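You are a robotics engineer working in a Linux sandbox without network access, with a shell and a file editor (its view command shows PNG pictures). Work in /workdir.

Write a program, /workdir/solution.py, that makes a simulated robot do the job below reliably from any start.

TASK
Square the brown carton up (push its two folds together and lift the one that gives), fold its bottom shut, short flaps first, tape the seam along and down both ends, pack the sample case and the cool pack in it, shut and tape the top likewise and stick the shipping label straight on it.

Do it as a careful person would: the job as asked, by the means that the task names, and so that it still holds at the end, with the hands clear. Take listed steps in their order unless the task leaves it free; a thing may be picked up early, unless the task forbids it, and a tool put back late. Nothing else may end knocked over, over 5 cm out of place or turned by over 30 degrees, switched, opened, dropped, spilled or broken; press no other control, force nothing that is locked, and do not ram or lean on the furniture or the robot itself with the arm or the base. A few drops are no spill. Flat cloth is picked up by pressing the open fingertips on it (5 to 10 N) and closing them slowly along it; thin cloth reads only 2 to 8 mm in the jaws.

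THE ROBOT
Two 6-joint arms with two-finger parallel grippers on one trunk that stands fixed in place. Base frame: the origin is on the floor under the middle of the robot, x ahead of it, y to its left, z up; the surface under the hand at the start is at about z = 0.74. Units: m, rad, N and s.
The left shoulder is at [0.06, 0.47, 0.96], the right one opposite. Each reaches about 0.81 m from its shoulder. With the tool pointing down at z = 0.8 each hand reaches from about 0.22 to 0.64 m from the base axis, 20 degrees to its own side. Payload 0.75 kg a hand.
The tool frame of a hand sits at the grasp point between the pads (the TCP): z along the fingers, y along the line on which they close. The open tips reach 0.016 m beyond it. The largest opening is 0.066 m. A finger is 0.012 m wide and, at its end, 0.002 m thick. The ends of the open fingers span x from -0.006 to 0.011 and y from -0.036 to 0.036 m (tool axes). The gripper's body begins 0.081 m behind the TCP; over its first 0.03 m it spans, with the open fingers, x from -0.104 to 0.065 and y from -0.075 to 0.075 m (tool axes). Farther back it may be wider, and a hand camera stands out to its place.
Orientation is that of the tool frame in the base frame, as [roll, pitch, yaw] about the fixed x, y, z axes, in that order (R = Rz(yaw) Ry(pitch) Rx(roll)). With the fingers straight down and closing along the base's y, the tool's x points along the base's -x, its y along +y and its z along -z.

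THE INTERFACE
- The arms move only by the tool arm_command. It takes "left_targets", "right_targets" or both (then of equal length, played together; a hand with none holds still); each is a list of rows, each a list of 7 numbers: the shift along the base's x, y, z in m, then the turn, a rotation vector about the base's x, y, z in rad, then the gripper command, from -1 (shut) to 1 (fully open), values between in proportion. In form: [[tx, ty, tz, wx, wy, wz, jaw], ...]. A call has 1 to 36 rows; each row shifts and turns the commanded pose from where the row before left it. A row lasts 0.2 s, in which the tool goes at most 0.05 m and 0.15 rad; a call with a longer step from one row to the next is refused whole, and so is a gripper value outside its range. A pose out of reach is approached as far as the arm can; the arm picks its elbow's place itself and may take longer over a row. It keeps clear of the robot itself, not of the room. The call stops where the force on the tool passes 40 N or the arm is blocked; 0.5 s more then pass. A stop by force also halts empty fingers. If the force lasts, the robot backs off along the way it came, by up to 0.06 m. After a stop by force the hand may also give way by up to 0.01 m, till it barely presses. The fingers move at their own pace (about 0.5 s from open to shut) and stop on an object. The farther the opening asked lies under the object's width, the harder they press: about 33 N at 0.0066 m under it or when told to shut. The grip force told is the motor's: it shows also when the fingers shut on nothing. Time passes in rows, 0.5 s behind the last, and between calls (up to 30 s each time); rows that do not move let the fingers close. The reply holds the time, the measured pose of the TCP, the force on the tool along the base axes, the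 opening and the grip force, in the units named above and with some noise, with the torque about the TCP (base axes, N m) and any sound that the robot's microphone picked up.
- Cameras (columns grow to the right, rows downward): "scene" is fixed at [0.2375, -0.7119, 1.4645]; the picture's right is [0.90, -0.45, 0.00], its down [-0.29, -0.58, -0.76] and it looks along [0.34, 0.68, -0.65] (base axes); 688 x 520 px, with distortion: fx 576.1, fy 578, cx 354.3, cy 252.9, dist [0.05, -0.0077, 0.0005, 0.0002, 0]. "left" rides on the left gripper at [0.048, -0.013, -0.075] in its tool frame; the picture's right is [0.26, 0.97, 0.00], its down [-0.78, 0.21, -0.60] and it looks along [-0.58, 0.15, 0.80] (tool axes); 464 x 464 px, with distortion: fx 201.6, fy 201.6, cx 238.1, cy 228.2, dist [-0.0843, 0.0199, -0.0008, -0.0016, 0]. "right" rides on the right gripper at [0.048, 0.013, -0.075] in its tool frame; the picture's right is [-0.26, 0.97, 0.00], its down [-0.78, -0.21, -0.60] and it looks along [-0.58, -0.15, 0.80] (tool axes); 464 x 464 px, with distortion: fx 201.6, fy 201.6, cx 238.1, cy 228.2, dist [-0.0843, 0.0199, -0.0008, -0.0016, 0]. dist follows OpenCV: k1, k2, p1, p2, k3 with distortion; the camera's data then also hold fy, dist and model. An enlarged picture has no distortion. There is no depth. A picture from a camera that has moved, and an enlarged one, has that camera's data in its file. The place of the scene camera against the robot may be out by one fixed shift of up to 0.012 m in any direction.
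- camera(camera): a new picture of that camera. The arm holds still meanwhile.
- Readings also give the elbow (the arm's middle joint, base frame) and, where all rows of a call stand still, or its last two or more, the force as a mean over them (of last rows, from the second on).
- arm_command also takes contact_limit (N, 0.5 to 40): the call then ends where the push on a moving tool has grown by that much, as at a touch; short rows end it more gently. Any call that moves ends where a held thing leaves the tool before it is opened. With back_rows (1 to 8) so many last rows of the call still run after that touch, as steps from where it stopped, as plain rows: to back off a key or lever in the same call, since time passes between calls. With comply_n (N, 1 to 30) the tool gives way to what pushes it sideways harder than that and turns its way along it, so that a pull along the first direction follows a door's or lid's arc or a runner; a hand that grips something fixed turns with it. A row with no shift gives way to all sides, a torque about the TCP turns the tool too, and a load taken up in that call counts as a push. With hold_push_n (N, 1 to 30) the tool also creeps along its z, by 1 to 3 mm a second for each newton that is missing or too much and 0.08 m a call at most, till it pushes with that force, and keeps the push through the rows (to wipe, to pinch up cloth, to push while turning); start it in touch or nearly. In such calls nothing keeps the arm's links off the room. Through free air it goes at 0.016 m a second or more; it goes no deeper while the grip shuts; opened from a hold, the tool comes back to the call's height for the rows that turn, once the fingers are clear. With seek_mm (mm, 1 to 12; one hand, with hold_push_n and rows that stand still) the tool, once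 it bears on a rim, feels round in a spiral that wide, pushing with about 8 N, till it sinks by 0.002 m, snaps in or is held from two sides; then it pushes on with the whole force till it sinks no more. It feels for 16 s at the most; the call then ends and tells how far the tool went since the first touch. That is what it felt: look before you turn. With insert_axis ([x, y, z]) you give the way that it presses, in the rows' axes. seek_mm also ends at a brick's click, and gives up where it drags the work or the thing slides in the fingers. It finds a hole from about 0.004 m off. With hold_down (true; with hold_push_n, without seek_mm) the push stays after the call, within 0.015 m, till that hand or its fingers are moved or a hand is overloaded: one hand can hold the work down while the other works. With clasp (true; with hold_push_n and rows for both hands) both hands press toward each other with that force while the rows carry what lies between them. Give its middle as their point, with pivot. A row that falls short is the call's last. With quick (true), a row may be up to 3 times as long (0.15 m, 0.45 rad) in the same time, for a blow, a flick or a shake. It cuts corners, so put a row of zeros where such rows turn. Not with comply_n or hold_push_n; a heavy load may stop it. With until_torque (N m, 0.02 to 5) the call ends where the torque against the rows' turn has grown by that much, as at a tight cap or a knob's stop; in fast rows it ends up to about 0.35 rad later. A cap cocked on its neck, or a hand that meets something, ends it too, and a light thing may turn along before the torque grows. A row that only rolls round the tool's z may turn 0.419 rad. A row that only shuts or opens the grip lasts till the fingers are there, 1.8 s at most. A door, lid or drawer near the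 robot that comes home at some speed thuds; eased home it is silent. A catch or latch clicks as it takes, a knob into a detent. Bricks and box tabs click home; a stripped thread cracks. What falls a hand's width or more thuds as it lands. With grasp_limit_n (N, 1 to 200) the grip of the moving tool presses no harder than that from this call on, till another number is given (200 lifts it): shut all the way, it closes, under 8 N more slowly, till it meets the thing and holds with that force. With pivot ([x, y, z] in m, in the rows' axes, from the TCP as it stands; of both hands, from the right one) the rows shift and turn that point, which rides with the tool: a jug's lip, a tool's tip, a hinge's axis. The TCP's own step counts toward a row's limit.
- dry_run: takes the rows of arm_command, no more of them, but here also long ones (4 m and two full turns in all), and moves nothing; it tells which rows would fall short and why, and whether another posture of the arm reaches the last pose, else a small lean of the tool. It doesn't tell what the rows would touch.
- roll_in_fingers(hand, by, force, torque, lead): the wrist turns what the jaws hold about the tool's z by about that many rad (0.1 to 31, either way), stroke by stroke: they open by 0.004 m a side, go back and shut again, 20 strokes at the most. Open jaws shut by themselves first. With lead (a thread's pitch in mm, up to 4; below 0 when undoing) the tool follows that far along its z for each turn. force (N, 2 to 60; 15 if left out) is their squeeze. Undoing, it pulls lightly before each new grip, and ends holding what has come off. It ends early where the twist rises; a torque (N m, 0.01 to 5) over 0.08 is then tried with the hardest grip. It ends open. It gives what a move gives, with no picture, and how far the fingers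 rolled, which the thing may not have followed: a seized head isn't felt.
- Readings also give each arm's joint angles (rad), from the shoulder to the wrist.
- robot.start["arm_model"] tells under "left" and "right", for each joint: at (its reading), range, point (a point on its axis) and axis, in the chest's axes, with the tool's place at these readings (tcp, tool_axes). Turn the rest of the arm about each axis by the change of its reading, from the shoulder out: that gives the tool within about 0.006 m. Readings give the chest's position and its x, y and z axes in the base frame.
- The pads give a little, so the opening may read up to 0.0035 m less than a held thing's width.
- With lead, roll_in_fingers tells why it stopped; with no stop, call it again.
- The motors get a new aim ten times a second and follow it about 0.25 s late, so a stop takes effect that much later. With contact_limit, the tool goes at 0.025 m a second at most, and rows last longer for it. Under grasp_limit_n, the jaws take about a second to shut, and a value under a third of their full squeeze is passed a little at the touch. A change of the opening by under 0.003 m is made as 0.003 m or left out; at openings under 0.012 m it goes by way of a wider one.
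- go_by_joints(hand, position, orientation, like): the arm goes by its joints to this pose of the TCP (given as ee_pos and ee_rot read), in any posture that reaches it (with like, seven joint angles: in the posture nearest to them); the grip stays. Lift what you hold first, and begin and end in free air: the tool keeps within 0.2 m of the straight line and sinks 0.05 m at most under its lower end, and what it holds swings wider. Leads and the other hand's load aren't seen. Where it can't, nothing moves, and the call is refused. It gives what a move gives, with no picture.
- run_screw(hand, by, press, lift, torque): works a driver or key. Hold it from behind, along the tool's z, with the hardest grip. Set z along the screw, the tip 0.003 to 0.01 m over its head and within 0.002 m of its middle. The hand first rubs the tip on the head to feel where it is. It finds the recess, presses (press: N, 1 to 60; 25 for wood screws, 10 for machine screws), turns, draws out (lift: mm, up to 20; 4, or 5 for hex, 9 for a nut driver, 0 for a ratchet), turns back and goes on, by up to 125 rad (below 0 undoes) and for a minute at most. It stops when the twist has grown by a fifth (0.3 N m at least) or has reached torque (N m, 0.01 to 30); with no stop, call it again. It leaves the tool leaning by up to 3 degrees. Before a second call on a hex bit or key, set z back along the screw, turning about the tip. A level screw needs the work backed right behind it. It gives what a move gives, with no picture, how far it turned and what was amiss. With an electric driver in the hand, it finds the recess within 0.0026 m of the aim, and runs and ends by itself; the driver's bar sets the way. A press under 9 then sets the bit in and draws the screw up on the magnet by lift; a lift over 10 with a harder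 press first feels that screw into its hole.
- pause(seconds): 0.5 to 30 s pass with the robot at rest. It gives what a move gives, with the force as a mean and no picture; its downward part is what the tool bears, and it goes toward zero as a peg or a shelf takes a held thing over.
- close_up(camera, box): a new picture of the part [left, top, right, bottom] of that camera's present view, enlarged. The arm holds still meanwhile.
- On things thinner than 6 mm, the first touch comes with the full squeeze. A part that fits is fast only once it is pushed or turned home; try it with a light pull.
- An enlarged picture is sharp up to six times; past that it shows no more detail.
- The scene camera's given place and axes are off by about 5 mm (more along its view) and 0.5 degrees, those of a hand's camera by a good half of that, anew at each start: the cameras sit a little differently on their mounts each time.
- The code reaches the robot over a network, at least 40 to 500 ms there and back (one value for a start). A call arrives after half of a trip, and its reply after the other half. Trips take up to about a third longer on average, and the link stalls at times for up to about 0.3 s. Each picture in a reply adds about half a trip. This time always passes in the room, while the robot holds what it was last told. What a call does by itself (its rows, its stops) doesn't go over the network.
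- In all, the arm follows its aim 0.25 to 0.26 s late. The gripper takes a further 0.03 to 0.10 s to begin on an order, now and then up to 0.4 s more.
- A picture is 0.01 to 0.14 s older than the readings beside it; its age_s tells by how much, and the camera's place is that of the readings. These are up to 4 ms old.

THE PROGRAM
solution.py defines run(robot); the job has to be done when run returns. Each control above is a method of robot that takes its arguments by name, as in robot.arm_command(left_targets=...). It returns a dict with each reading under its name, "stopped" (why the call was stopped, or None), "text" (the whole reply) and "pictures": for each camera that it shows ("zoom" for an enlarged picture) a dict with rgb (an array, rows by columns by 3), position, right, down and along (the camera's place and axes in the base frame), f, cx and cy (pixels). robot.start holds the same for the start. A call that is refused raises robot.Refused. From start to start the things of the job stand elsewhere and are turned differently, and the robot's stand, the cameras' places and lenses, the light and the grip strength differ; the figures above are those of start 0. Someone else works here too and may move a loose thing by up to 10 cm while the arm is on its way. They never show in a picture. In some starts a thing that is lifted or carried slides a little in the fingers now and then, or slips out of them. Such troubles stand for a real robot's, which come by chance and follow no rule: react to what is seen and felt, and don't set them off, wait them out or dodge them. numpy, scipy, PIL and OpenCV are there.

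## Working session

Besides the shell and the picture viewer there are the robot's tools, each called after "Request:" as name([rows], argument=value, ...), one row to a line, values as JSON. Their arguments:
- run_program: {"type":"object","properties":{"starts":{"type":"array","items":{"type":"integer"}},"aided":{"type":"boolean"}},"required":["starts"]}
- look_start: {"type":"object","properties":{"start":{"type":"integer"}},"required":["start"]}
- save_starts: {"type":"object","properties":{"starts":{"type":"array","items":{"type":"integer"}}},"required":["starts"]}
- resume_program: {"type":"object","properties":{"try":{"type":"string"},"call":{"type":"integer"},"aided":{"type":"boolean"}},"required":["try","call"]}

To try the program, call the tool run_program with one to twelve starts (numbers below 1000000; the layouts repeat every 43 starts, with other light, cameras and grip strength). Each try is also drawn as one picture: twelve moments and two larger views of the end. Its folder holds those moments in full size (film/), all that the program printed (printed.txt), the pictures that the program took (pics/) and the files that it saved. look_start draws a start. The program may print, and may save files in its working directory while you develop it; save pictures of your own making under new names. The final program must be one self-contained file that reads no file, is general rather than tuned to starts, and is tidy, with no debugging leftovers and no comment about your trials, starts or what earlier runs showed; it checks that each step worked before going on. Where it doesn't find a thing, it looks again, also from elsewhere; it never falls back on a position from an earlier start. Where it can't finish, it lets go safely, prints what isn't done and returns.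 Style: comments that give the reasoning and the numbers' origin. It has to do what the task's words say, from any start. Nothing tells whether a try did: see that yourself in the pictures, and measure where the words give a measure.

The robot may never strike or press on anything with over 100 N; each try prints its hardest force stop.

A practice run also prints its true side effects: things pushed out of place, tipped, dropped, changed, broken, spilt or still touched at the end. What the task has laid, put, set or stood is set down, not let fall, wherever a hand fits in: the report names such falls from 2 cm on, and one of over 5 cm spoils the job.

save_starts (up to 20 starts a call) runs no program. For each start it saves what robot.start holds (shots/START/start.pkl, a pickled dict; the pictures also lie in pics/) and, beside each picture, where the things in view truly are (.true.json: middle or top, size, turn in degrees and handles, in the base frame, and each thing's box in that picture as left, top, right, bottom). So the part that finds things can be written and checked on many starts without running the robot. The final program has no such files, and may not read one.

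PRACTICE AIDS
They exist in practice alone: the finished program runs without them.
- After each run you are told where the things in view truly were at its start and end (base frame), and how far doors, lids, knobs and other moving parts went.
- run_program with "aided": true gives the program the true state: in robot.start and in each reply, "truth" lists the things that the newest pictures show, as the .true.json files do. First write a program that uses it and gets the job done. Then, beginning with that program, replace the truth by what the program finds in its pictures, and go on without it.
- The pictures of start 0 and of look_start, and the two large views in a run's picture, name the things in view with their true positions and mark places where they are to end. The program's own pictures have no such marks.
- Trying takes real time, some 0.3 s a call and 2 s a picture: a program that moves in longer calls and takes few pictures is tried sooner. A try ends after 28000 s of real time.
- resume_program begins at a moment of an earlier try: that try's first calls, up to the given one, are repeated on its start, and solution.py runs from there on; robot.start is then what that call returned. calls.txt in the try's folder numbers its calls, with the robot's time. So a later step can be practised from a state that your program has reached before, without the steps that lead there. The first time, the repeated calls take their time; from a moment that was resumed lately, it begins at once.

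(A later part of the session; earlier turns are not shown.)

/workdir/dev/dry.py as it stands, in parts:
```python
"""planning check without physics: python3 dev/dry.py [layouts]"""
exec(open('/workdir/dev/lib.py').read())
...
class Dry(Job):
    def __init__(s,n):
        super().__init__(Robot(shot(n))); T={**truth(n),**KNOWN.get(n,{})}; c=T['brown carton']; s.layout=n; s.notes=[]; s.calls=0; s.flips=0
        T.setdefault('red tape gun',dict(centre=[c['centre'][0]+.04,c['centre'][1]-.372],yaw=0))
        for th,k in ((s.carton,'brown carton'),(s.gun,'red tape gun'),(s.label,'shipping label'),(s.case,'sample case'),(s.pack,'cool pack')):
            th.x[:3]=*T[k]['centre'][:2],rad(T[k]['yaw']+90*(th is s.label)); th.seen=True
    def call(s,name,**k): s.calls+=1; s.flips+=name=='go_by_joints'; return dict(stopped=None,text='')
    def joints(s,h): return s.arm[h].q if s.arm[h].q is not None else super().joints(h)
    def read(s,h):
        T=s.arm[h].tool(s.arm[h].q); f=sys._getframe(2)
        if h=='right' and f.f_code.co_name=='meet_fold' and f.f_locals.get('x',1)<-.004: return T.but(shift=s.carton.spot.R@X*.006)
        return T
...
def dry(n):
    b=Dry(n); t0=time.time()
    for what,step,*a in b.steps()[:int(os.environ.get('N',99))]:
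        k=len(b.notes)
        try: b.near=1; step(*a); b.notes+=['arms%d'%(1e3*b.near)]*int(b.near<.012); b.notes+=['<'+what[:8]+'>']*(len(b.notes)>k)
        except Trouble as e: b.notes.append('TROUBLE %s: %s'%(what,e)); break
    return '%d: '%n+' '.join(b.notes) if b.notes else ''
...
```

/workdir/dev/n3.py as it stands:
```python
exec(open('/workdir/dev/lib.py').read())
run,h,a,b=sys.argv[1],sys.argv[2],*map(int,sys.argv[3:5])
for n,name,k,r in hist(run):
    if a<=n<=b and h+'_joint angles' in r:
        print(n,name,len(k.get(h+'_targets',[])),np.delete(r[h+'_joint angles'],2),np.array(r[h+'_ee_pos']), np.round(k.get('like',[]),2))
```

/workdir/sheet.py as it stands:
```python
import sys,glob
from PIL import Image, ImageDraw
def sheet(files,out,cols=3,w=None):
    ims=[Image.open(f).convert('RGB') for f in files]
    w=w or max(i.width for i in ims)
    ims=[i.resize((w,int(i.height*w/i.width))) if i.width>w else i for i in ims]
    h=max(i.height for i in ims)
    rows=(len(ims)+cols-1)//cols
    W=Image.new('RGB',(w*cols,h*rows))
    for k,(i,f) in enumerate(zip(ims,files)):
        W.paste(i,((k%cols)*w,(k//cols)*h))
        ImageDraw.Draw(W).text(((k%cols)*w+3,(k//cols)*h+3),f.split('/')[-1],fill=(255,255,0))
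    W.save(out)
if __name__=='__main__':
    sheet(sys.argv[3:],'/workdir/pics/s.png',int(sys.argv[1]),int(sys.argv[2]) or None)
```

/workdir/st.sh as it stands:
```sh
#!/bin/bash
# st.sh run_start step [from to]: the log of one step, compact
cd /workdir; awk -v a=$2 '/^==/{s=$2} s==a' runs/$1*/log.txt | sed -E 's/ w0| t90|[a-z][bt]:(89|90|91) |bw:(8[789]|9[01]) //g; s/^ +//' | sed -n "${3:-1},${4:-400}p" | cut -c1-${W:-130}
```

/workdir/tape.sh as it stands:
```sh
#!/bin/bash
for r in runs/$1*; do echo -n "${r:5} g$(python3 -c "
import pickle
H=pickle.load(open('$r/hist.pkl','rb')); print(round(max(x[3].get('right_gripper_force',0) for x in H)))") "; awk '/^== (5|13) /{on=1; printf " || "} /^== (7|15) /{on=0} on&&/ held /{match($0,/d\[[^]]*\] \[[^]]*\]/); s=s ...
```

```bash
cd /workdir && python3 - <<'E'
s=open('dev/dry.py').read()
s=s.replace("""th.seen=True
""","""th.seen=True
        if os.environ.get('SEED'):
            g=np.random.default_rng(int(os.environ['SEED'])*100+n); common=g.uniform(-.007,.007,2)
            for th in s.things: th.x[:3]+=np.r_[common+g.uniform(-.003,.003,2),g.uniform(-.015,.015)]
""",1)
open('dev/dry.py','w').write(s)
E
time SEED=1 N=4 OMP_NUM_THREADS=1 python3 dev/dry.py 2>&1 | cut -c1-220
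```

```text
0: drag[ 1. 40.]0 <square t>
1: drag[-4. 40.]0 <square t>
2: drag[-32.   0.]0 <square t>
3: drag[0. 0.]-8 drag[-21. -20.]0 <square t>
4: drag[0. 0.]11 drag[-97.   0.]0 <square t>
6: drag[0. 0.]-16 drag[-3. 40.]0 <square t>
7: drag[0. 0.]11 drag[ -4. -20.]0 <square t>
8: drag[0. 0.]20 drag[-89. -20.]0 <square t>
9: drag[0. 0.]-20 <square t>
10: drag[-47. -20.]0 <square t>
11: drag[  5. -20.]0 <square t>
12: drag[-115.  -40.]0 <square t>
13: drag[0. 0.]35 drag[-42.  40.]0 <square t>
14: drag[0. 0.]-42 drag[0. 0.]20 6 drag[23. 20.]0 5/4 <square t> 17/6 <turn it >
15: drag[-70. -40.]0 <square t>
16: drag[0. 0.]-8 drag[-42. -20.]0 <square t>
17: drag[ 2. 60.]0 drag[0. 0.]18 drag[-40. -20.]0 <square t>
18: drag[0. 0.]-25 <square t>
19: drag[  9. -20.]0 <square t> 19/7 <turn it >
20: drag[0. 0.]-35 2/25 <square t>
21: 1/4 <square t> 9/6 <turn it >
22: 15/4 <square t>
23: drag[-80. -40.]0 <square t>
24: drag[-24. -20.]0 <square t>
25: drag[-21.   0.]0 <square t>
26: drag[-20. -40.]0 <square t>
27: drag[0. 0.]15 drag[30. 20.]0 <square t>
28: drag[-29.   0.]0 <square t>
29: drag[0. 0.]15 drag[-57. -20.]0 <square t>
30: drag[0. 0.]-33 1 <square t>
32: drag[0. 0.]-32 drag[ -1. -40.]0 <square t>
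33: drag[0. 0.]-19 <square t>
34: drag[0. 0.]-12 drag[-36. -40.]0 7/1 <square t>
35: drag[0. 0.]7 drag[0. 0.]10 drag[-23. -40.]0 <square t>
36: drag[ 3. 40.]0 <square t>
38: drag[0. 0.]-42 drag[  4. -40.]0 <square t>
39: 3/4 <square t>
40: drag[-21. -20.]0 <square t>
41: drag[-17. -40.]0 <square t>
42: drag[-11.   0.]0 5/4 <square t>
real	4m0.407s
user	7m43.612s
sys	0m0.593s
```

```bash
cd /workdir && ./tape.sh 092 2>&1 | cut -c1-200 | head -70; grep -h LABEL runs/092*/log.txt | cut -c1-160
```

```text
092_start1075 g22  || -7/1/0 -3/2/0 -1/0/0 W4.9,tw22 -10/3/-1 2/0/1 0/0/1 W5.2,tw-22 -7/6/12 -2/1/-14  || -7/2/0 0/0/0 0/0/0 W5.1,tw26 -12/6/-1 1/0/1 1/0/1 W5.3,tw-24 -9/4/10 -2/1/-11 
092_start1080 g22  || -2/1/0 -1/0/0 0/0/0 W5.0,tw20 -9/5/-1 0/0/1 -1/0/2 W5.5,tw-18 -6/3/9 -1/2/-9  || -5/1/0 -1/0/0 0/0/0 W4.9,tw21 -11/7/-1 2/0/1 0/0/0 W4.9,tw-18 -7/2/9 0/0/-7 
092_start1083 g34  || -4/1/0 -1/0/0 0/0/0 W4.9,tw14 -5/2/-1 1/0/1 0/0/0 W5.1,tw-14 -4/3/5 -3/3/-6  || -4/1/1 -1/0/0 0/0/0 W5.1,tw14 -5/3/-1 0/0/1 0/0/0 W5.1,tw-14 -5/4/6 -2/3/-7 
092_start1096 g21  || X -5/2/0 0/0/0 0/0/0 W4.6,tw22 -10/7/-1 0/0/1 -1/0/1 W5.1,tw-24 -8/6/11 0/1/-12  || -5/2/1 1/0/0 0/0/0 W4.9,tw24 -11/7/0 0/0/1 -1/0/2 W5.5,tw-24 -7/4/10 -2/1/-13 
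092_start1097 g34  || -5/2/1 0/0/0 0/0/0 W5.0,tw12 -5/2/-1 0/0/1 0/0/0 W5.7,tw-14 -3/3/9 -1/2/-10  || -4/2/1 0/0/0 0/0/0 W5.0,tw12 -5/3/-1 0/0/1 0/0/1 W5.3,tw-12 -3/2/7 -1/1/-8 
092_start1098 g34  || -5/1/1 0/0/0 0/0/0 W5.0,tw9 -3/2/-1 -1/0/1 0/0/0 W4.9,tw-9 0/0/7 -2/4/-8  || -6/2/1 0/0/0 0/0/0 W4.8,tw9 -3/2/-1 0/0/1 1/0/0 W5.0,tw-9 -2/0/7 -1/3/-7 
092_start1104 g24  || -9/-8/3 X -2/-1/0 -1/1/-2 -6/1/0 -1/0/0 0/0/0 W5.0,tw15 -8/4/-1 2/0/1 0/0/1 W5.1,tw-18 -4/4/14 -1/3/-15  || -5/1/0 -1/0/0 0/0/0 W5.0,tw20 -10/6/-1 1/0/1 1/0/1 W5.3,tw-18 -4/3/14 
092_start1105 g0 
092_start1112 g25  || -6/1/0 -1/0/0 0/0/0 W5.0,tw18 -9/5/-1 2/0/1 0/0/0 W5.3,tw-21 -7/5/11 -1/2/-12  || -5/1/0 -1/0/0 0/0/0 W5.1,tw21 -10/6/-1 1/0/1 0/0/0 W5.6,tw-20 -7/5/11 -1/2/-12 
  [772] LABEL 0.76/84 [1 2 4] [ 0.5 -0.5  1.5] dyaw 1.3
  [798] LABEL 0.73/113 [-3 1 0] [-0.   0.  -0.2] dyaw -0.2
  [741] LABEL 0.79/80 [0 2 7] [ 1.2 -1.2  0.3] dyaw -0.0
  [768] LABEL 0.64/93 [-1 3 0] [-0.  0.  0.] dyaw 0.0
  [761] LABEL 0.78/91 [2 0 0] [ 1.2 -1.   0.7] dyaw 0.5
  [787] LABEL 0.72/117 [1 3 0] [ 0.  0. -0.] dyaw -0.0
  [825] LABEL 0.87/107 [4 1 0] [ 1.5 -1.9  0.6] dyaw 0.1
  [850] LABEL 0.77/130 [2 3 0] [-0.1  0.  -0.4] dyaw -0.4
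  [737] LABEL 0.82/83 [1 1 4] [ 1.3 -1.   0.3] dyaw 0.1
  [766] LABEL 0.73/108 [-2 3 0] [-0.   0.  -0.7] dyaw -0.7
  [741] LABEL 0.85/104 [1 0 1] [ 1.7 -0.   0.5] dyaw 0.5
  [770] LABEL 0.78/129 [-2 1 0] [-0.1  0.  -0.6] dyaw -0.6
  [795] LABEL 0.79/70 [2 5 2] [0.6 0.8 3.5] dyaw 3.7
  [820] LABEL 0.68/94 [-2 3 0] [-0.1  0.  -1.1] dyaw -1.1
  [700] LABEL 0.83/94 [0 1 3] [ 1.7 -1.3 -0.3] dyaw -0.6
  [726] LABEL 0.72/116 [-2 1 0] [ 0.   0.  -0.4] dyaw -0.4
```

```bash
cd /workdir && F=""; for s in 1075 1080 1083 1096 1097 1098 1104 1112; do F="$F $(ls runs/092_start$s/pics/*.png | sort -t/ -k4 -n | tail -3 | tr '\n' ' ')"; done; python3 sheet.py 6 300 $F; cat dev/debug.py | head -150
```

```text
# ======== debug harness
import sys, pickle, time, types, os, io, traceback
np.set_printoptions(precision=3, suppress=True, linewidth=200)
_m=sys.modules.setdefault('sol',types.ModuleType('sol'))
def _register():
    for k,v in list(globals().items()):
        if isinstance(v,type) and k[0].isupper() and v.__module__==Pose.__module__ and k!='Rotation': setattr(_m,k,v)
    for v in list(vars(_m).values()):
        if isinstance(v,type): v.__module__='sol'
def mm(v): return re.sub(r' +',' ',str(np.round(np.asarray(v)*1e3).astype(int))).replace('[ ','[')
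def ints(v): return re.sub(r' +',' ',str(np.round(np.asarray(v)).astype(int))).replace('[ ','[')
NAMES={'carton':'brown carton','tape gun':'red tape gun'}
class DJob(Job):
    verbose=False; moved=None
    def __init__(s,robot):
        s.n=0; s.T={}; s.fresh={}; s.npic=0; s.hist=[]; s.note(robot.start); super().__init__(robot)
    def note(s,r):
        if r.get('truth') is not None and (r.get('truth') or not s.fresh):
            s.fresh={t['name'].replace('brown carton ',''):t for t in r['truth']}; s.T.update(s.fresh)
    def state(s): return {k:v for k,v in s.__dict__.items() if k not in('robot','hist','verbose')}|{'reply':{k:v for k,v in s.reply.items() if k!='pictures'}}
    def call(s,name,**k):
        r=super().call(name,**k); s.n+=1; s.note(r)
        s.hist.append((s.n,name,k,{a:b for a,b in r.items() if a not in('pictures','truth')}))
        if name in('camera','close_up'): s.npic+=1
        why=(r.get('stopped') or '')+' '.join(l for l in r['text'].split('\n') if 'out of reach' in l)
        if why and 'as was asked' not in why: print('  STOP',s.n,why[:160])
        for l in r['text'].split('\n'):
            if 'heard' in l and 'rip' not in l: print('  [%d]'%s.n,l[:100])
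        return r
    def move(s,ways,*a,**k):
        r=super().move(ways,*a,**k)
        if s.verbose and k.get('step')!=.048: s.show('mv',['right'] if 'right' in ways and s.arm['right'].held else list(ways))
        return r
    def errors(s,thing):
        t=s.T.get(NAMES.get(thing.name,thing.name))
        if not t: return ''
        if thing is s.carton:
            if thing.stance=='tube': return 'e%s %.1f'%(mm(thing.x[:2]-t['centre'][:2]),deg(wrap(thing.x[2]-rad(t['yaw']))))+' | '+s.flaps()
            try: l,r=[V(*s.T[k+' wall']['centre']) for k in HANDS]
            except KeyError: return ''
            return 'e%s %.1f'%(mm(thing.pose.p-(l+r)/2),deg(wrap(thing.x[2]-np.arctan2(*(r-l)[1::-1]),np.pi)))+' | '+s.flaps()
        return 'e%s %.1f'%(mm(thing.pose.p-t['centre']),deg(wrap(thing.x[2]-rad(t['yaw']+90*(thing is s.label)),np.pi)))
    def flaps(s):
        o=''
        for k,t in sorted(s.T.items()):
            if 'now' in t and abs(t['now'])>=1 and k not in ('right wall','left wall'): o+=''.join(w[0] for w in k.split()[:2])+':%d '%(t['now'] if k!='back wall' else 180-t['now'])
        return o
    def measure(s,thing,views,*a,**k):
        t=s.T.get(NAMES.get(thing.name,thing.name))
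        if t and thing.seen and thing is not s.carton and norm(thing.x[:2]-t['centre'][:2])>.03: s.moved!=thing.name and setattr(s,'moved',thing.name) is None and print('  MOVED',thing.name,mm(V(*t['centre'][:2])-thing.x[:2]))
        x0=thing.x.copy(); was=thing.seen
        FITS.clear(); t0=time.process_time(); ok=super().measure(thing,views,*a,**k); f=FITS[-1] if FITS else None
        x=thing.x
        if ok and was and norm(x[:2]-x0[:2])>.03: print('  JUMP',thing.name,mm(x[:2]-x0[:2]))
        print('  [%d] %s %s %s'%(s.n,'saw' if ok else 'MISSED',thing.name,''.join(w.eye.name[0] for w in views)),' '.join('%.2f/%d'%(f.share,f.met) for f in FITS),
              (mm(x[:2])+' %.0f '%deg(x[2])+(ints(deg(x[3:8]))+' ' if thing is s.carton else '')+s.errors(thing)) if ok else '')
        LOOKS.append(pickle.dumps(dict(n=s.n,ok=ok,thing=thing,fit=f,pictures=[(w.eye.name,w.n,w.q) for w in views],optics=s.optics,T=s.T)))
        return ok
    def view(s,name):
        w=super().view(name); w.n=s.n; return w
    def rate(s,h,way,skip=(),bend=None):
        r=super().rate(h,way,skip,bend); s.last_rate=getattr(s,'last_rate',[])[-30:]+[r[0]]; return r
    def approach(s,thing,origin,cameras=CAMERAS,bend=None,**o):
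        c=super().approach(thing,origin,cameras,bend,**o)
        print('  approach',{h[0]:(k,int(100*s.rate(h,[origin()@p for p in o[h][k]],[thing],bend)[0])) for h,k in c.items()}); return c
    def roller(s):
        a=s.arm['right']; T=s.read('right'); G=T@a.held[1].inv(); K=s.carton.rim
        o='est%s s%.0f'%(mm(K.inv()@(G@Gun.roller)),deg(np.arctan2(G.R[0,0],-G.R[2,0])))
        g=s.fresh.get('red tape gun')
        try:
            c=V(*g['centre']); d=unit(V(*g['handles'][0])-c); w=-T.R[:,2]; w=unit(w-d*(w@d)); e=np.cross(w,d); u=-.984*d+.178*e; v=-.178*d-.984*e
            l,r=[V(*s.T[k+' wall']['centre']) for k in HANDS]; Kt=Pose((l+r)/2+HEIGHT/2*Z,K.R)
            o+=' true%s s%.0f'%(mm(Kt.inv()@(c+Gun.roller[0]*u+Gun.roller[1]*v)),deg(np.arctan2(u[0],-u[2])))+' o%.0f/%.0f'%(deg(np.arcsin(u@K.R[:,1])),deg(np.arcsin(G.R[:,0]@K.R[:,1])))
        except (KeyError,TypeError): pass
        return o+' T%.2f w%.0f'%(s.twist('right'),1e3*s.width('right'))
    def measure_held(s,h,*a,**k):
        ok=super().measure_held(h,*a,**k); f=FITS[-1]; th,g=s.arm[h].held
        print('  [%d] held %.2f/%d d%s %s'%(s.n,f.share,f.met,mm(f.x[:3]),ints(deg(f.x[3:]))),s.roller() if th is s.gun else ''); return ok
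    def see_label(s,e,*a):
        r=super().see_label(e,*a); f=FITS[-1]; print('  [%d] LABEL %.2f/%d'%(s.n,f.share,f.met),mm(f.x[:3]),deg(f.x[3:]).round(1),'dyaw %.1f'%deg(r.yaw-e.yaw) if r else ''); return r
    def roll_on_wall(s,*a):
        n=len(s.hist); r=super().roll_on_wall(*a); print('  [%d] WALL %.1f tw%.0f sh%s rips%d b%s'%(s.n,r[0],r[1],mm(r[2]),sum('rip' in l for x in s.hist[n:] for l in x[3]['text'].split('\n') if 'heard' in l),mm(s.bias)),s.roller()); return r
    def find_wall(s,*a):
        r=super().find_wall(*a); print('  [%d] FOUND idle%.2f'%(s.n,r),s.roller()); return r
    def recover(s):
        print('  RETRY',s.n,np.round(getattr(s,'last_rate',[])[-4:],2)); s.show(); s.pic(); v=s.verbose; s.verbose=False; super().recover(); s.verbose=v
    def pic(s,cam='scene'): return s.call('camera',camera=cam)['pictures'][cam]
    def zoom_at(s,p,half=0.2):
        c=SCENE[0]; d=np.asarray(p)-c['position']; z=d@c['along']
        u=c['cx']+c['f']*(d@c['right'])/z; v=c['cy']+c['f']*(d@c['down'])/z; w=half*c['f']/z
        try: s.call('close_up',camera='scene',box=[int(b) for b in (max(0,u-w*1.33),max(0,v-w),min(688,u+w*1.33),min(520,v+w))])
        except s.robot.Refused: pass
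    def show(s,tag='',hands=HANDS):
        o='  [%d] %s'%(s.n,tag)
        if hands==['right'] and s.arm['right'].held and s.arm['right'].held[0] is s.gun: return print(o,s.roller(),'rip'*s.heard('rip'))
        for h in hands:
            r=s.read(h); g=s.goal(h); o+=' |%s%s e%s F%s w%.0f'%(h[0],mm(r.p),mm(r.p-g.p),ints(s.reply[h+'_contact_force']),1e3*s.width(h))
        c=s.fresh.get('brown carton')
        print(o,('C%s y%d t%s '%(mm(c['centre']),c['yaw'],c['tilt'])+s.flaps()) if c else '')
FITS=[]; LOOKS=[]; SCENE=[]
_fit=Fit.__init__
def _init(self,*a,**k): _fit(self,*a,**k); FITS.append(self)
Fit.__init__=_init
RESUME=None; UNTIL=99; VERBOSE=(); SNAP=(6,7,8,11,12,14,16)
def extra(b):
    if UNTIL<99: return
    b.rest(*HANDS); rim=b.carton.rim
    for h,end in (('right',1),('left',1),('right',-1)):
        target=rim@V(end*.108,0,-.045); best=None
        for tilt,az,roll,d in product((35,45,55,65),range(-80,81,20),(0,180,90,-90),(.14,.18)):
            pose=gaze(target,d,lean(tilt,az+(180 if end>0 else 0))@rz(rad(roll)))
            m,q=b.rate(h,[pose]); g=b.gaps([b.cloud(h,q,OPEN)])[0]
            if m>.1 and g>.015:
                sc=np.sin(rad(tilt))*np.cos(rad(az))
                if best is None or sc>best[0]: best=(sc,pose,q)
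        if best:
            b.travel(h,best[1],best[2]); b.view(h); print('wall picture',h,end,b.n,round(best[0],2)); b.rest(h)
    b.zoom_at(rim@V(-.108,0,-.05),.08)
def run(robot):
    cv2.setNumThreads(1); sys.stdout=open('log.txt','w',buffering=1); _register(); states={}; first=0
    if RESUME:
        old=pickle.load(open(f'/workdir/runs/{RESUME[0]}/states.pkl','rb')); first=RESUME[1]
        states={k:v for k,v in old.items() if k=='scene' or k<first}; SCENE.append(old['scene'])
        b=DJob.__new__(DJob); b.__dict__.update(pickle.loads(old[first])); b.robot=robot; b.hist=[]; b.npic=0
    else:
        b=DJob(robot); SCENE.append({k:v for k,v in robot.start['pictures']['scene'].items() if k!='rgb'})
    states['scene']=SCENE[0]; t0=time.time()
    try:
        for i,(what,step) in enumerate(b.steps()):
            if i<first: continue
            states[i]=pickle.dumps(b.state()); print('== %d %s (call %d, t %.0f, real %.0f)'%(i,what,b.n,b.reply['t'],time.time()-t0))
            if i>=UNTIL: break
            b.verbose=i in VERBOSE
            if not b.attempt(what,step) and (step!=b.return_gun or b.arm['right'].held): b.verbose=False; b.give_up(); raise Trouble('gave up')
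            b.verbose=False
            if i in SNAP: b.zoom_at(b.carton.pose.p,.15)
        else:
            states[i+1]=pickle.dumps(b.state()); print('== %d ALL DONE (call %d, t %.0f, real %.0f)'%(i+1,b.n,b.reply['t'],time.time()-t0))
        extra(b)
    except Trouble as e:
        print('TROUBLE',b.n,e,np.round(getattr(b,'last_rate',[])[-6:],2)); b.show(); b.pic(); b.pic('left'); b.pic('right')
    except Exception: print('CRASH',traceback.format_exc()[-900:])
    finally:
        pickle.dump(b.hist,open('hist.pkl','wb')); pickle.dump(states,open('states.pkl','wb')); pickle.dump(LOOKS,open('looks.pkl','wb'))
```

View /workdir/pics/s.png

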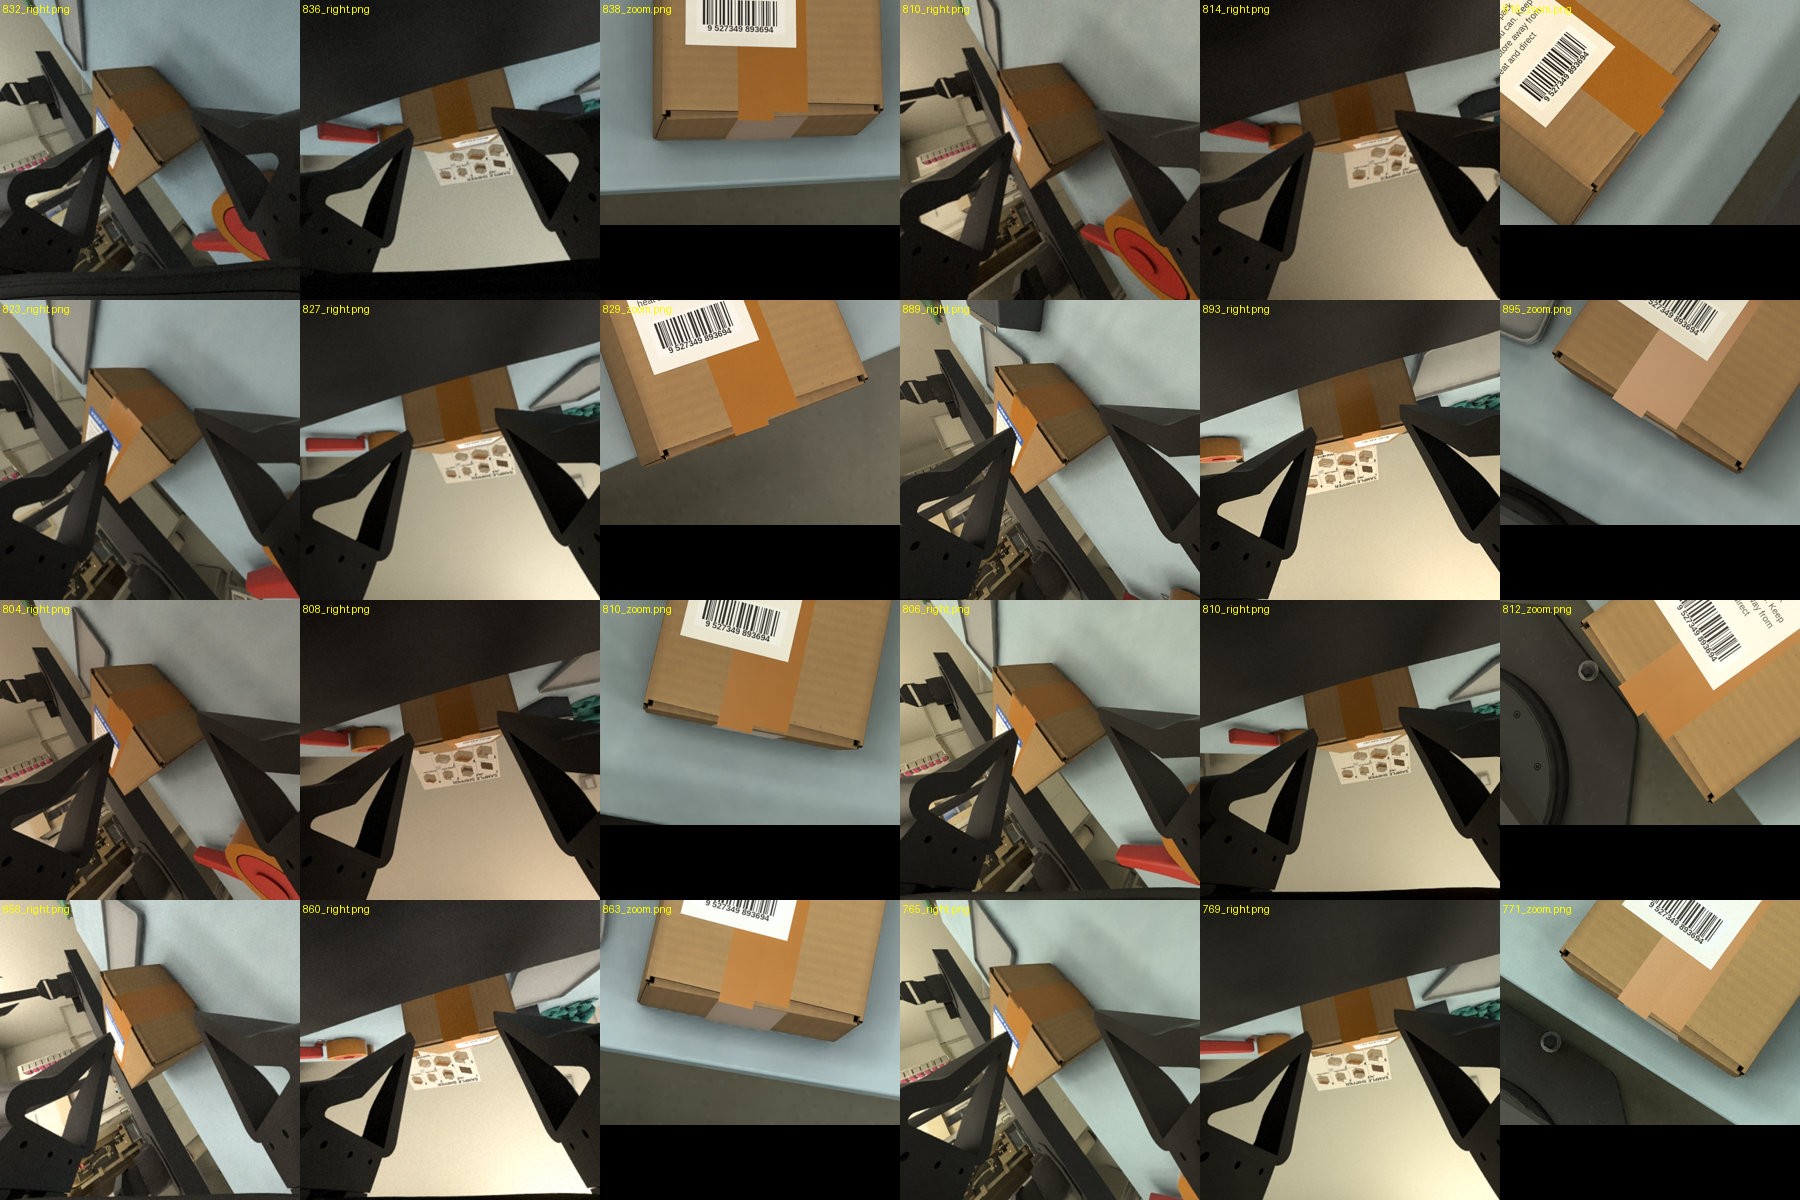

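```bash
cd /workdir && W=200 ./st.sh 092_start1096 8 | head -30; python3 dev/n3.py 092_start1096 left 368 374; cat src/20_motion.py
```

```text
== 8 stand it upright (call 358, t 621, real 891)
[365] saw carton slr 0.73/182 [392 -134] 0 [89 90 90 90 89] e[-2 -3 0] -90.0 | lt:1 
approach {'l': (0, 3), 'r': (0, 23)}
[371] saw carton slr 0.84/215 [393 -131] -0 [89 90 90 90 89] e[-1 0 0] 89.8 | lt:1 
STOP 372 stopped in row 4 (left hand): the force on the tool passed its limit at 40 N (the readings are from after the stop); the commanded pose is now the measured one
Could not stand it upright: stopped in row 4 (left hand): the force on the tool passed its limit at 40 N (the readings are from after the stop); the commanded pose is now the measured one.
RETRY 372 [0.02 0.24 0.03 0.24]
[372]  |l[424 -34 866] e[0 0 0] F[1 0 2] |r[408 -222 858] e[0 0 0] F[0 -1 0] C[397 -202 849] y91 t93 lt:1 
[388] saw carton slrlr 0.76/323 [398 -130] 3 [88 90 90 90 89] e[2 0 0] -71.8 | lt:1 
[388] MISSED carton slrlr 0.40/178 0.48/206 0.48/206 0.48/206 
[395] saw carton slr 0.77/183 [396 -131] 2 [89 90 90 90 89] e[1 -1 0] -72.6 | lt:1 
approach {'l': (0, 3), 'r': (0, 23)}
[401] saw carton slr 0.80/196 [398 -129] 2 [88 90 90 90 89] e[2 1 0] -72.7 | lt:1 
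[411] saw carton slr 0.77/157 [403 -110] -13 [89 90 90 90 89] e[-1 2 -9] 0.4 | lt:1 
368 arm_command 1 [ 0.63  1.09  0.91 -1.81 -1.33  2.27] [ 0.43 -0.03  0.86] []
372 arm_command 4 [ 0.64  1.13  0.82 -1.81 -1.33  2.32] [ 0.43 -0.04  0.86] []
374 arm_command 0 [ 0.64  1.13  0.82 -1.81 -1.33  2.31] [ 0.43 -0.04  0.86] []
# ---------------------------------------------------------------- the arms

# Link lengths as robot.start['arm_model'] gives them; with all joints at zero the arm points straight up.
UPPER, ELBOW_OFFSET, FOREARM, HAND = 0.3, 0.0595, 0.3, 0.1998
# The elbow is kept from stretching, as the joints' friction then reads as a force that stops the arm.
Q_LOW = V(-3.05, -1.81, 0.8, -3.05, -1.83, -3.05)
Q_HIGH = V(3.05, 1.22, 3.10, 3.05, 2.19, 3.05)
# How far each joint trails its aim, measured as command less reading: by friction (rad), by the arm's own
# weight (rad per m of lever) and under a load (rad per N m). The shoulder's friction grows with what it bears.
FRICTION = V(0.002, 0.001, 0.0085, 0.0045, 0.0045, 0.0035)
LOAD_FRICTION = V(0, 0.72, 0, 0, 0, 0)
SAG = V(0, 0.036, 0.029, 0.08, 0.06, 0)
GIVE = V(0.015, 0.0042, 0.0042, 0.025, 0.008, 0.08)
TIP = 0.016
SHUT, OPEN = -1.0, 1.0


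def tip_at(p, R, jaw=SHUT, push=ZERO):
    """The tool pose that has the fingertips at p."""
    return Pose(p - TIP * R[:, 2], R, jaw, push)


def touching(p, normal, R, jaw=SHUT, push=ZERO):
    """The same, with the nearer corner of the tips on a surface through p. They reach 9 mm toward the camera."""
    corner = min((x * R[:, 0] for x in (-0.0012, 0.0088)), key=lambda c: c @ normal)
    return tip_at(p - normal * (corner @ normal), R, jaw, push)


def flipped(q):
    """The other posture of the wrist that gives the same pose."""
    return wrap(q * V(1, 1, 1, 1, -1, 1) + V(0, 0, 0, np.pi, 0, np.pi))


class Arm:
    """Kinematics of one arm, and what it was last told."""

    def __init__(self, name):
        self.name = name
        self.side = 1 if name == 'left' else -1
        self.shoulder = V(0.06, 0.47 * self.side, 0.96)
        self.sign = V(-self.side, 1, 1, -self.side, 1, -self.side)
        self.goal = self.command = self.q = None
        self.drag = np.zeros(6)        # the way each joint last turned, -1 to 1
        self.load = (0.0, ZERO)        # weight held, and where in tool axes
        self.held = None               # the thing held, and the tool's pose in its axes
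        self.point = TIP * Z           # what the hand pushes with, in tool axes
        self.fault = np.zeros(15)      # what the readings miss: joint offsets, a shift of the arm, a nudge of the tool

    def tool(self, q, fault=None):
        """Where the tool truly is at these joint readings."""
        fault = self.fault if fault is None else fault
        return (self.chain(q + fault[:6])[0] @ nudged(fault[9:])).but(shift=fault[6:9])

    def chain(self, q):
        """The tool's pose as it is read, with a point and the axis of each joint."""
        a = q * self.sign
        R0 = rz(a[0])
        R2 = R0 @ ry(a[1] + a[2])
        R3 = R2 @ rz(a[3])
        R = R3 @ ry(a[4]) @ rz(a[5])
        elbow = self.shoulder + R0 @ ry(a[1]) @ V(ELBOW_OFFSET, 0, UPPER)
        wrist = elbow + FOREARM * R2[:, 2]
        points = V(self.shoulder, self.shoulder, elbow, wrist, wrist, wrist)
        axes = V(Z, R0[:, 1], R0[:, 1], R2[:, 2], R3[:, 1], R[:, 2]) * self.sign[:, None]
        return Pose(wrist + HAND * R[:, 2], R), points, axes

    def solve(self, pose, near=None):
        """Joint readings for a true pose: those nearest to near, else with the wrist bent forward."""
        pose, offsets = pose.but(shift=-self.fault[6:9]) @ nudged(self.fault[9:]).inv(), self.fault[:6]
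        return self.unchain(pose, None if near is None else near + offsets) - offsets

    def unchain(self, pose, near):
        d = pose.p - HAND * pose.R[:, 2] - self.shoulder
        upper, offset = np.hypot(UPPER, ELBOW_OFFSET), np.arctan2(ELBOW_OFFSET, UPPER)
        bend = np.arccos(np.clip((d @ d - upper ** 2 - FOREARM ** 2) / (2 * upper * FOREARM), -1, 1))
        lean = np.arctan2(np.hypot(d[0], d[1]), d[2]) - np.arctan2(FOREARM * np.sin(bend), upper + FOREARM * np.cos(bend))
        waist = np.arctan2(d[1], d[0])
        M = (rz(waist) @ ry(lean + bend)).T @ pose.R
        q = self.sign * V(waist, lean - offset, bend + offset, np.arctan2(M[1, 2], M[0, 2]),
                          np.arccos(np.clip(M[2, 2], -1, 1)), np.arctan2(M[2, 1], -M[2, 0]))
        if near is None:
            return q
        both = [near + wrap(c - near) for c in (q, flipped(q))]
        return min(both, key=lambda c: norm(c - near))

    def follow(self, poses, q=None):
        """Joint angles along a path, and the least margin (rad) to a joint's end and to the straight wrist,
        where the forearm would have to spin."""
        qs = []
        for pose in poses:
            q = self.solve(pose, q)
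            qs.append(q)
        qs = np.array(qs)
        return qs, min((qs - Q_LOW).min(), (Q_HIGH - qs).min(), np.abs(qs[:, 4]).min() - 0.15)

    def bend(self, q, push):
        """How far the soft joints give way under the arm's weight, its load and a push."""
        pose, points, axes = self.chain(q)

        def torque(at, force):
            return (np.cross(at - points, force) * axes).sum(1)

        weight, where = self.load
        return (SAG * torque(points[4] + 0.08 * pose.R[:, 2], Z)
                + GIVE * (torque(pose @ self.point, push) + torque(pose @ where, weight * Z)))

    def stiffness(self):
        """Force per shift at the point that the hand pushes with."""
        _, points, axes = self.chain(self.q)
        J = np.cross(axes, self.goal @ self.point - points).T
        return np.linalg.inv(J * GIVE @ J.T)

    def aim(self, q, drag, push):
        """The pose to command so that the joints come to rest at q while the hand pushes as asked."""
        bend = self.bend(q, push)
        return self.chain(q + bend + (FRICTION + LOAD_FRICTION * np.abs(bend)) * drag)[0]


class Rig:
    """Moves the hands through true, absolute poses."""

    def __init__(self, robot):
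        self.robot, self.reply = robot, robot.start
        self.arm = {h: Arm(h) for h in HANDS}
        for h, arm in self.arm.items():
            arm.q = self.joints(h)
            arm.command = arm.goal = self.raw(h).but(jaw=OPEN)

    def call(self, name, **args):
        try:
            reply = getattr(self.robot, name)(**args)
        except self.robot.Refused as refusal:
            raise Trouble('%s was refused: %s' % (name, refusal)) from None
        if 'left_ee_pos' in reply:
            self.reply = reply
        return reply

    def raw(self, h):
        return Pose(self.reply[h + '_ee_pos'], Rotation.from_euler('xyz', self.reply[h + '_ee_rot']).as_matrix())

    def read(self, h):
        return self.arm[h].tool(self.joints(h))

    def joints(self, h):
        return np.delete(self.reply[h + '_joint angles'], 2)

    def twist(self, h):
        return V(*self.reply[h + '_wrist_torque']) @ self.raw(h).R[:, 2]

    def width(self, h):
        return self.reply[h + '_grip_width']

    def heard(self, sound):
        return bool(re.search('heard:.*' + sound, self.reply['text']))

    def goal(self, h):
        return self.arm[h].goal

    def move(self, ways, step=0.03, turn=0.11, **options):
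        """Each hand goes through its list of poses, the hands in step with each other."""
        ways = {h: [w] if isinstance(w, Pose) else list(w) for h, w in ways.items()}
        paths = {h: [self.goal(h)] for h in ways}
        for i in range(max(map(len, ways.values()))):
            legs = {}
            for h, way in ways.items():
                a, b = paths[h][-1], way[min(i, len(way) - 1)]
                legs[h] = a, b if b.jaw is not None else b.but(jaw=a.jaw)
            rows = max(max(norm(b.p - a.p) / step, norm(rotvec(b.R @ a.R.T)) / turn, norm(b.push - a.push) / 3)
                       for a, b in legs.values())
            rows = max(1, int(np.ceil(rows - 1e-6)))
            for h, (a, b) in legs.items():
                paths[h] += [a.toward(b, k / rows) for k in range(1, rows + 1)]
        plans = {h: self.plan(self.arm[h], path[1:]) for h, path in paths.items()}
        done, count = 0, len(next(iter(paths.values()))) - 1
        while done < count:
            reply = self.call('arm_command', **options,
                              **{h + '_targets': [s[0] for s in plan[done + 1:done + 37]] for h, plan in plans.items()})
            why = reply['stopped'] or ' '.join(line for line in reply['text'].split('\n') if 'out of reach' in line)
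            row = re.search(r'row (\d+)', why)
            done = min(count, done + (int(row[1]) if row else 36))
            for h, plan in plans.items():
                arm = self.arm[h]
                _, arm.command, arm.goal, arm.q, arm.drag = plan[done]
            if 'measured one' in why:
                # Both commands have been reset to where the hands were, and the arms have sagged from there.
                for arm in self.arm.values():
                    arm.drag = -np.sign(arm.bend(arm.q, ZERO))
                self.trim(*HANDS)
            elif reply['stopped']:
                self.trim(*plans)
            # Card that slides off a fingertip counts as a held thing lost, too.
            if 'left the tool' in why and not any(self.arm[h].held for h in ways):
                return self.move({h: path[done:] for h, path in paths.items()}, step, turn, **options)
            # A row that falls short ends the call, but a near miss does no harm.
            shortfalls = re.findall(r'short by ([\d.]+) m and ([\d.]+) rad', why)
            if reply['stopped'] or any(float(m) > 0.012 or float(a) > 0.1 for m, a in shortfalls):
                raise Trouble(why)

    @staticmethod
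    def plan(arm, path):
        q, drag, command = arm.q, arm.drag, arm.command
        plan = [(None, command, arm.goal, q, drag)]
        for pose in path:
            before, q = q, arm.solve(pose, q)
            drag = np.clip(drag + (q - before) / 0.004, -1, 1)
            aim = arm.aim(q, drag, pose.push)
            shift, turn = aim.p - command.p, rotvec(aim.R @ command.R.T)
            shift *= min(1, 0.0499 / (norm(shift) + 1e-9))
            turn *= min(1, 0.1499 / (norm(turn) + 1e-9))
            command = Pose(command.p + shift, rot(turn) @ command.R)
            plan.append(([*map(float, shift), *map(float, turn), float(pose.jaw)], command, pose, q, drag))
        return plan

    def trim(self, *hands):
        """Take the hand as being just where it was meant to be. Rows are relative, so the moves that follow
        make up for whatever it was off by."""
        for h in hands:
            arm = self.arm[h]
            arm.goal = self.read(h).but(jaw=arm.goal.jaw, push=ZERO)
            arm.q = arm.solve(arm.goal, self.joints(h))
            arm.command = arm.aim(arm.q, arm.drag, ZERO)

    def settle(self, targets, within=0.0015, **options):
        """Move through free air, and correct what the readings show to be left over."""
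        self.move(targets, **options)
        ends = {h: w if isinstance(w, Pose) else w[-1] for h, w in targets.items()}
        for _ in range(2):
            off = {h: end for h, end in ends.items() if norm(self.read(h).p - end.p) > within}
            if not off:
                break
            self.trim(*off)
            self.move(off)

    def bear(self, ways, most, jam=0.022):
        """Follow paths against a load that is not well known: after each leg the hands push harder or less hard,
        by what they lag, up to most newtons on top of what was planned. Gives up where a hand lags as if jammed."""
        extra = {h: ZERO for h in ways}
        for legs in zip(*ways.values()):
            self.move({h: leg.but(push=leg.push + extra[h]) for h, leg in zip(ways, legs)}, step=0.008)
            for h, leg in zip(ways, legs):
                arm = self.arm[h]
                lag = leg @ arm.point - self.read(h) @ arm.point
                if norm(lag) > jam:
                    raise Trouble('the %s hand is held up' % h)
                extra[h] = extra[h] + 0.6 * arm.stiffness() @ lag
                extra[h] *= min(1, most / (norm(extra[h]) + 1e-9))

    def ease(self, h, pose):
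        """Go where the way should be free, in legs so short that running into something presses only lightly."""
        start = self.goal(h)
        self.bear({h: dense([start, pose], int(norm(pose.p - start.p) / 0.012) + 1)[1:]}, 0, jam=0.008)
        self.settle({h: pose})

    def feel(self, poses):
        """Come down on what lies within a centimetre of where each pose expects it, and tell how much higher it lies.
        The force is too uncertain to show a light touch, but the fingertips no longer follow."""
        heights, sinking = {h: np.inf for h in poses}, list(poses)
        for z in np.arange(0.006, -0.015, -0.0025):
            self.move({h: poses[h].but(shift=z * Z) for h in sinking}, step=0.004)
            before, heights = heights, {h: (self.read(h) @ (TIP * Z) - poses[h] @ (TIP * Z))[2] for h in poses}
            sinking = [h for h in sinking if before[h] - heights[h] > 0.001 or heights[h] < z + 0.001]
            if not sinking:
                return heights
        raise Trouble('the %s hand does not come down on anything' % sinking[0])

    def swing(self, h, qs, jaw):
        """Go through free air by a close series of joint angles. Rows cannot take the wrist through its straight
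        position, so the robot's own joint move is used for that stretch."""
        arm, way = self.arm[h], []
        for q in qs:
            if abs(q[4]) < 0.2 and q is not qs[-1]:
                continue
            if q[4] * (way[-1] if way else arm.q)[4] > 0:
                way.append(q)
                continue
            if way:
                self.move({h: [arm.tool(w).but(jaw=jaw) for w in way]}, step=0.048, turn=0.145)
            raw, way = arm.chain(q)[0], []
            self.call('go_by_joints', hand=h, position=raw.p.tolist(), like=np.insert(q, 2, 0).tolist(),
                      orientation=Rotation.from_matrix(raw.R).as_euler('xyz').tolist())
            arm.q, arm.command, arm.goal, arm.drag = q, raw, arm.tool(q).but(jaw=arm.goal.jaw), np.zeros(6)
        self.move({h: [arm.tool(w).but(jaw=jaw) for w in way or [arm.q]]}, step=0.048, turn=0.145)

    def grip(self, h, jaw, most=200):
        """A row that only moves the fingers lasts until they are there."""
        self.move({h: self.goal(h).but(jaw=jaw)}, grasp_limit_n=most)

    def pause(self, seconds):
        self.call('pause', seconds=seconds)
```

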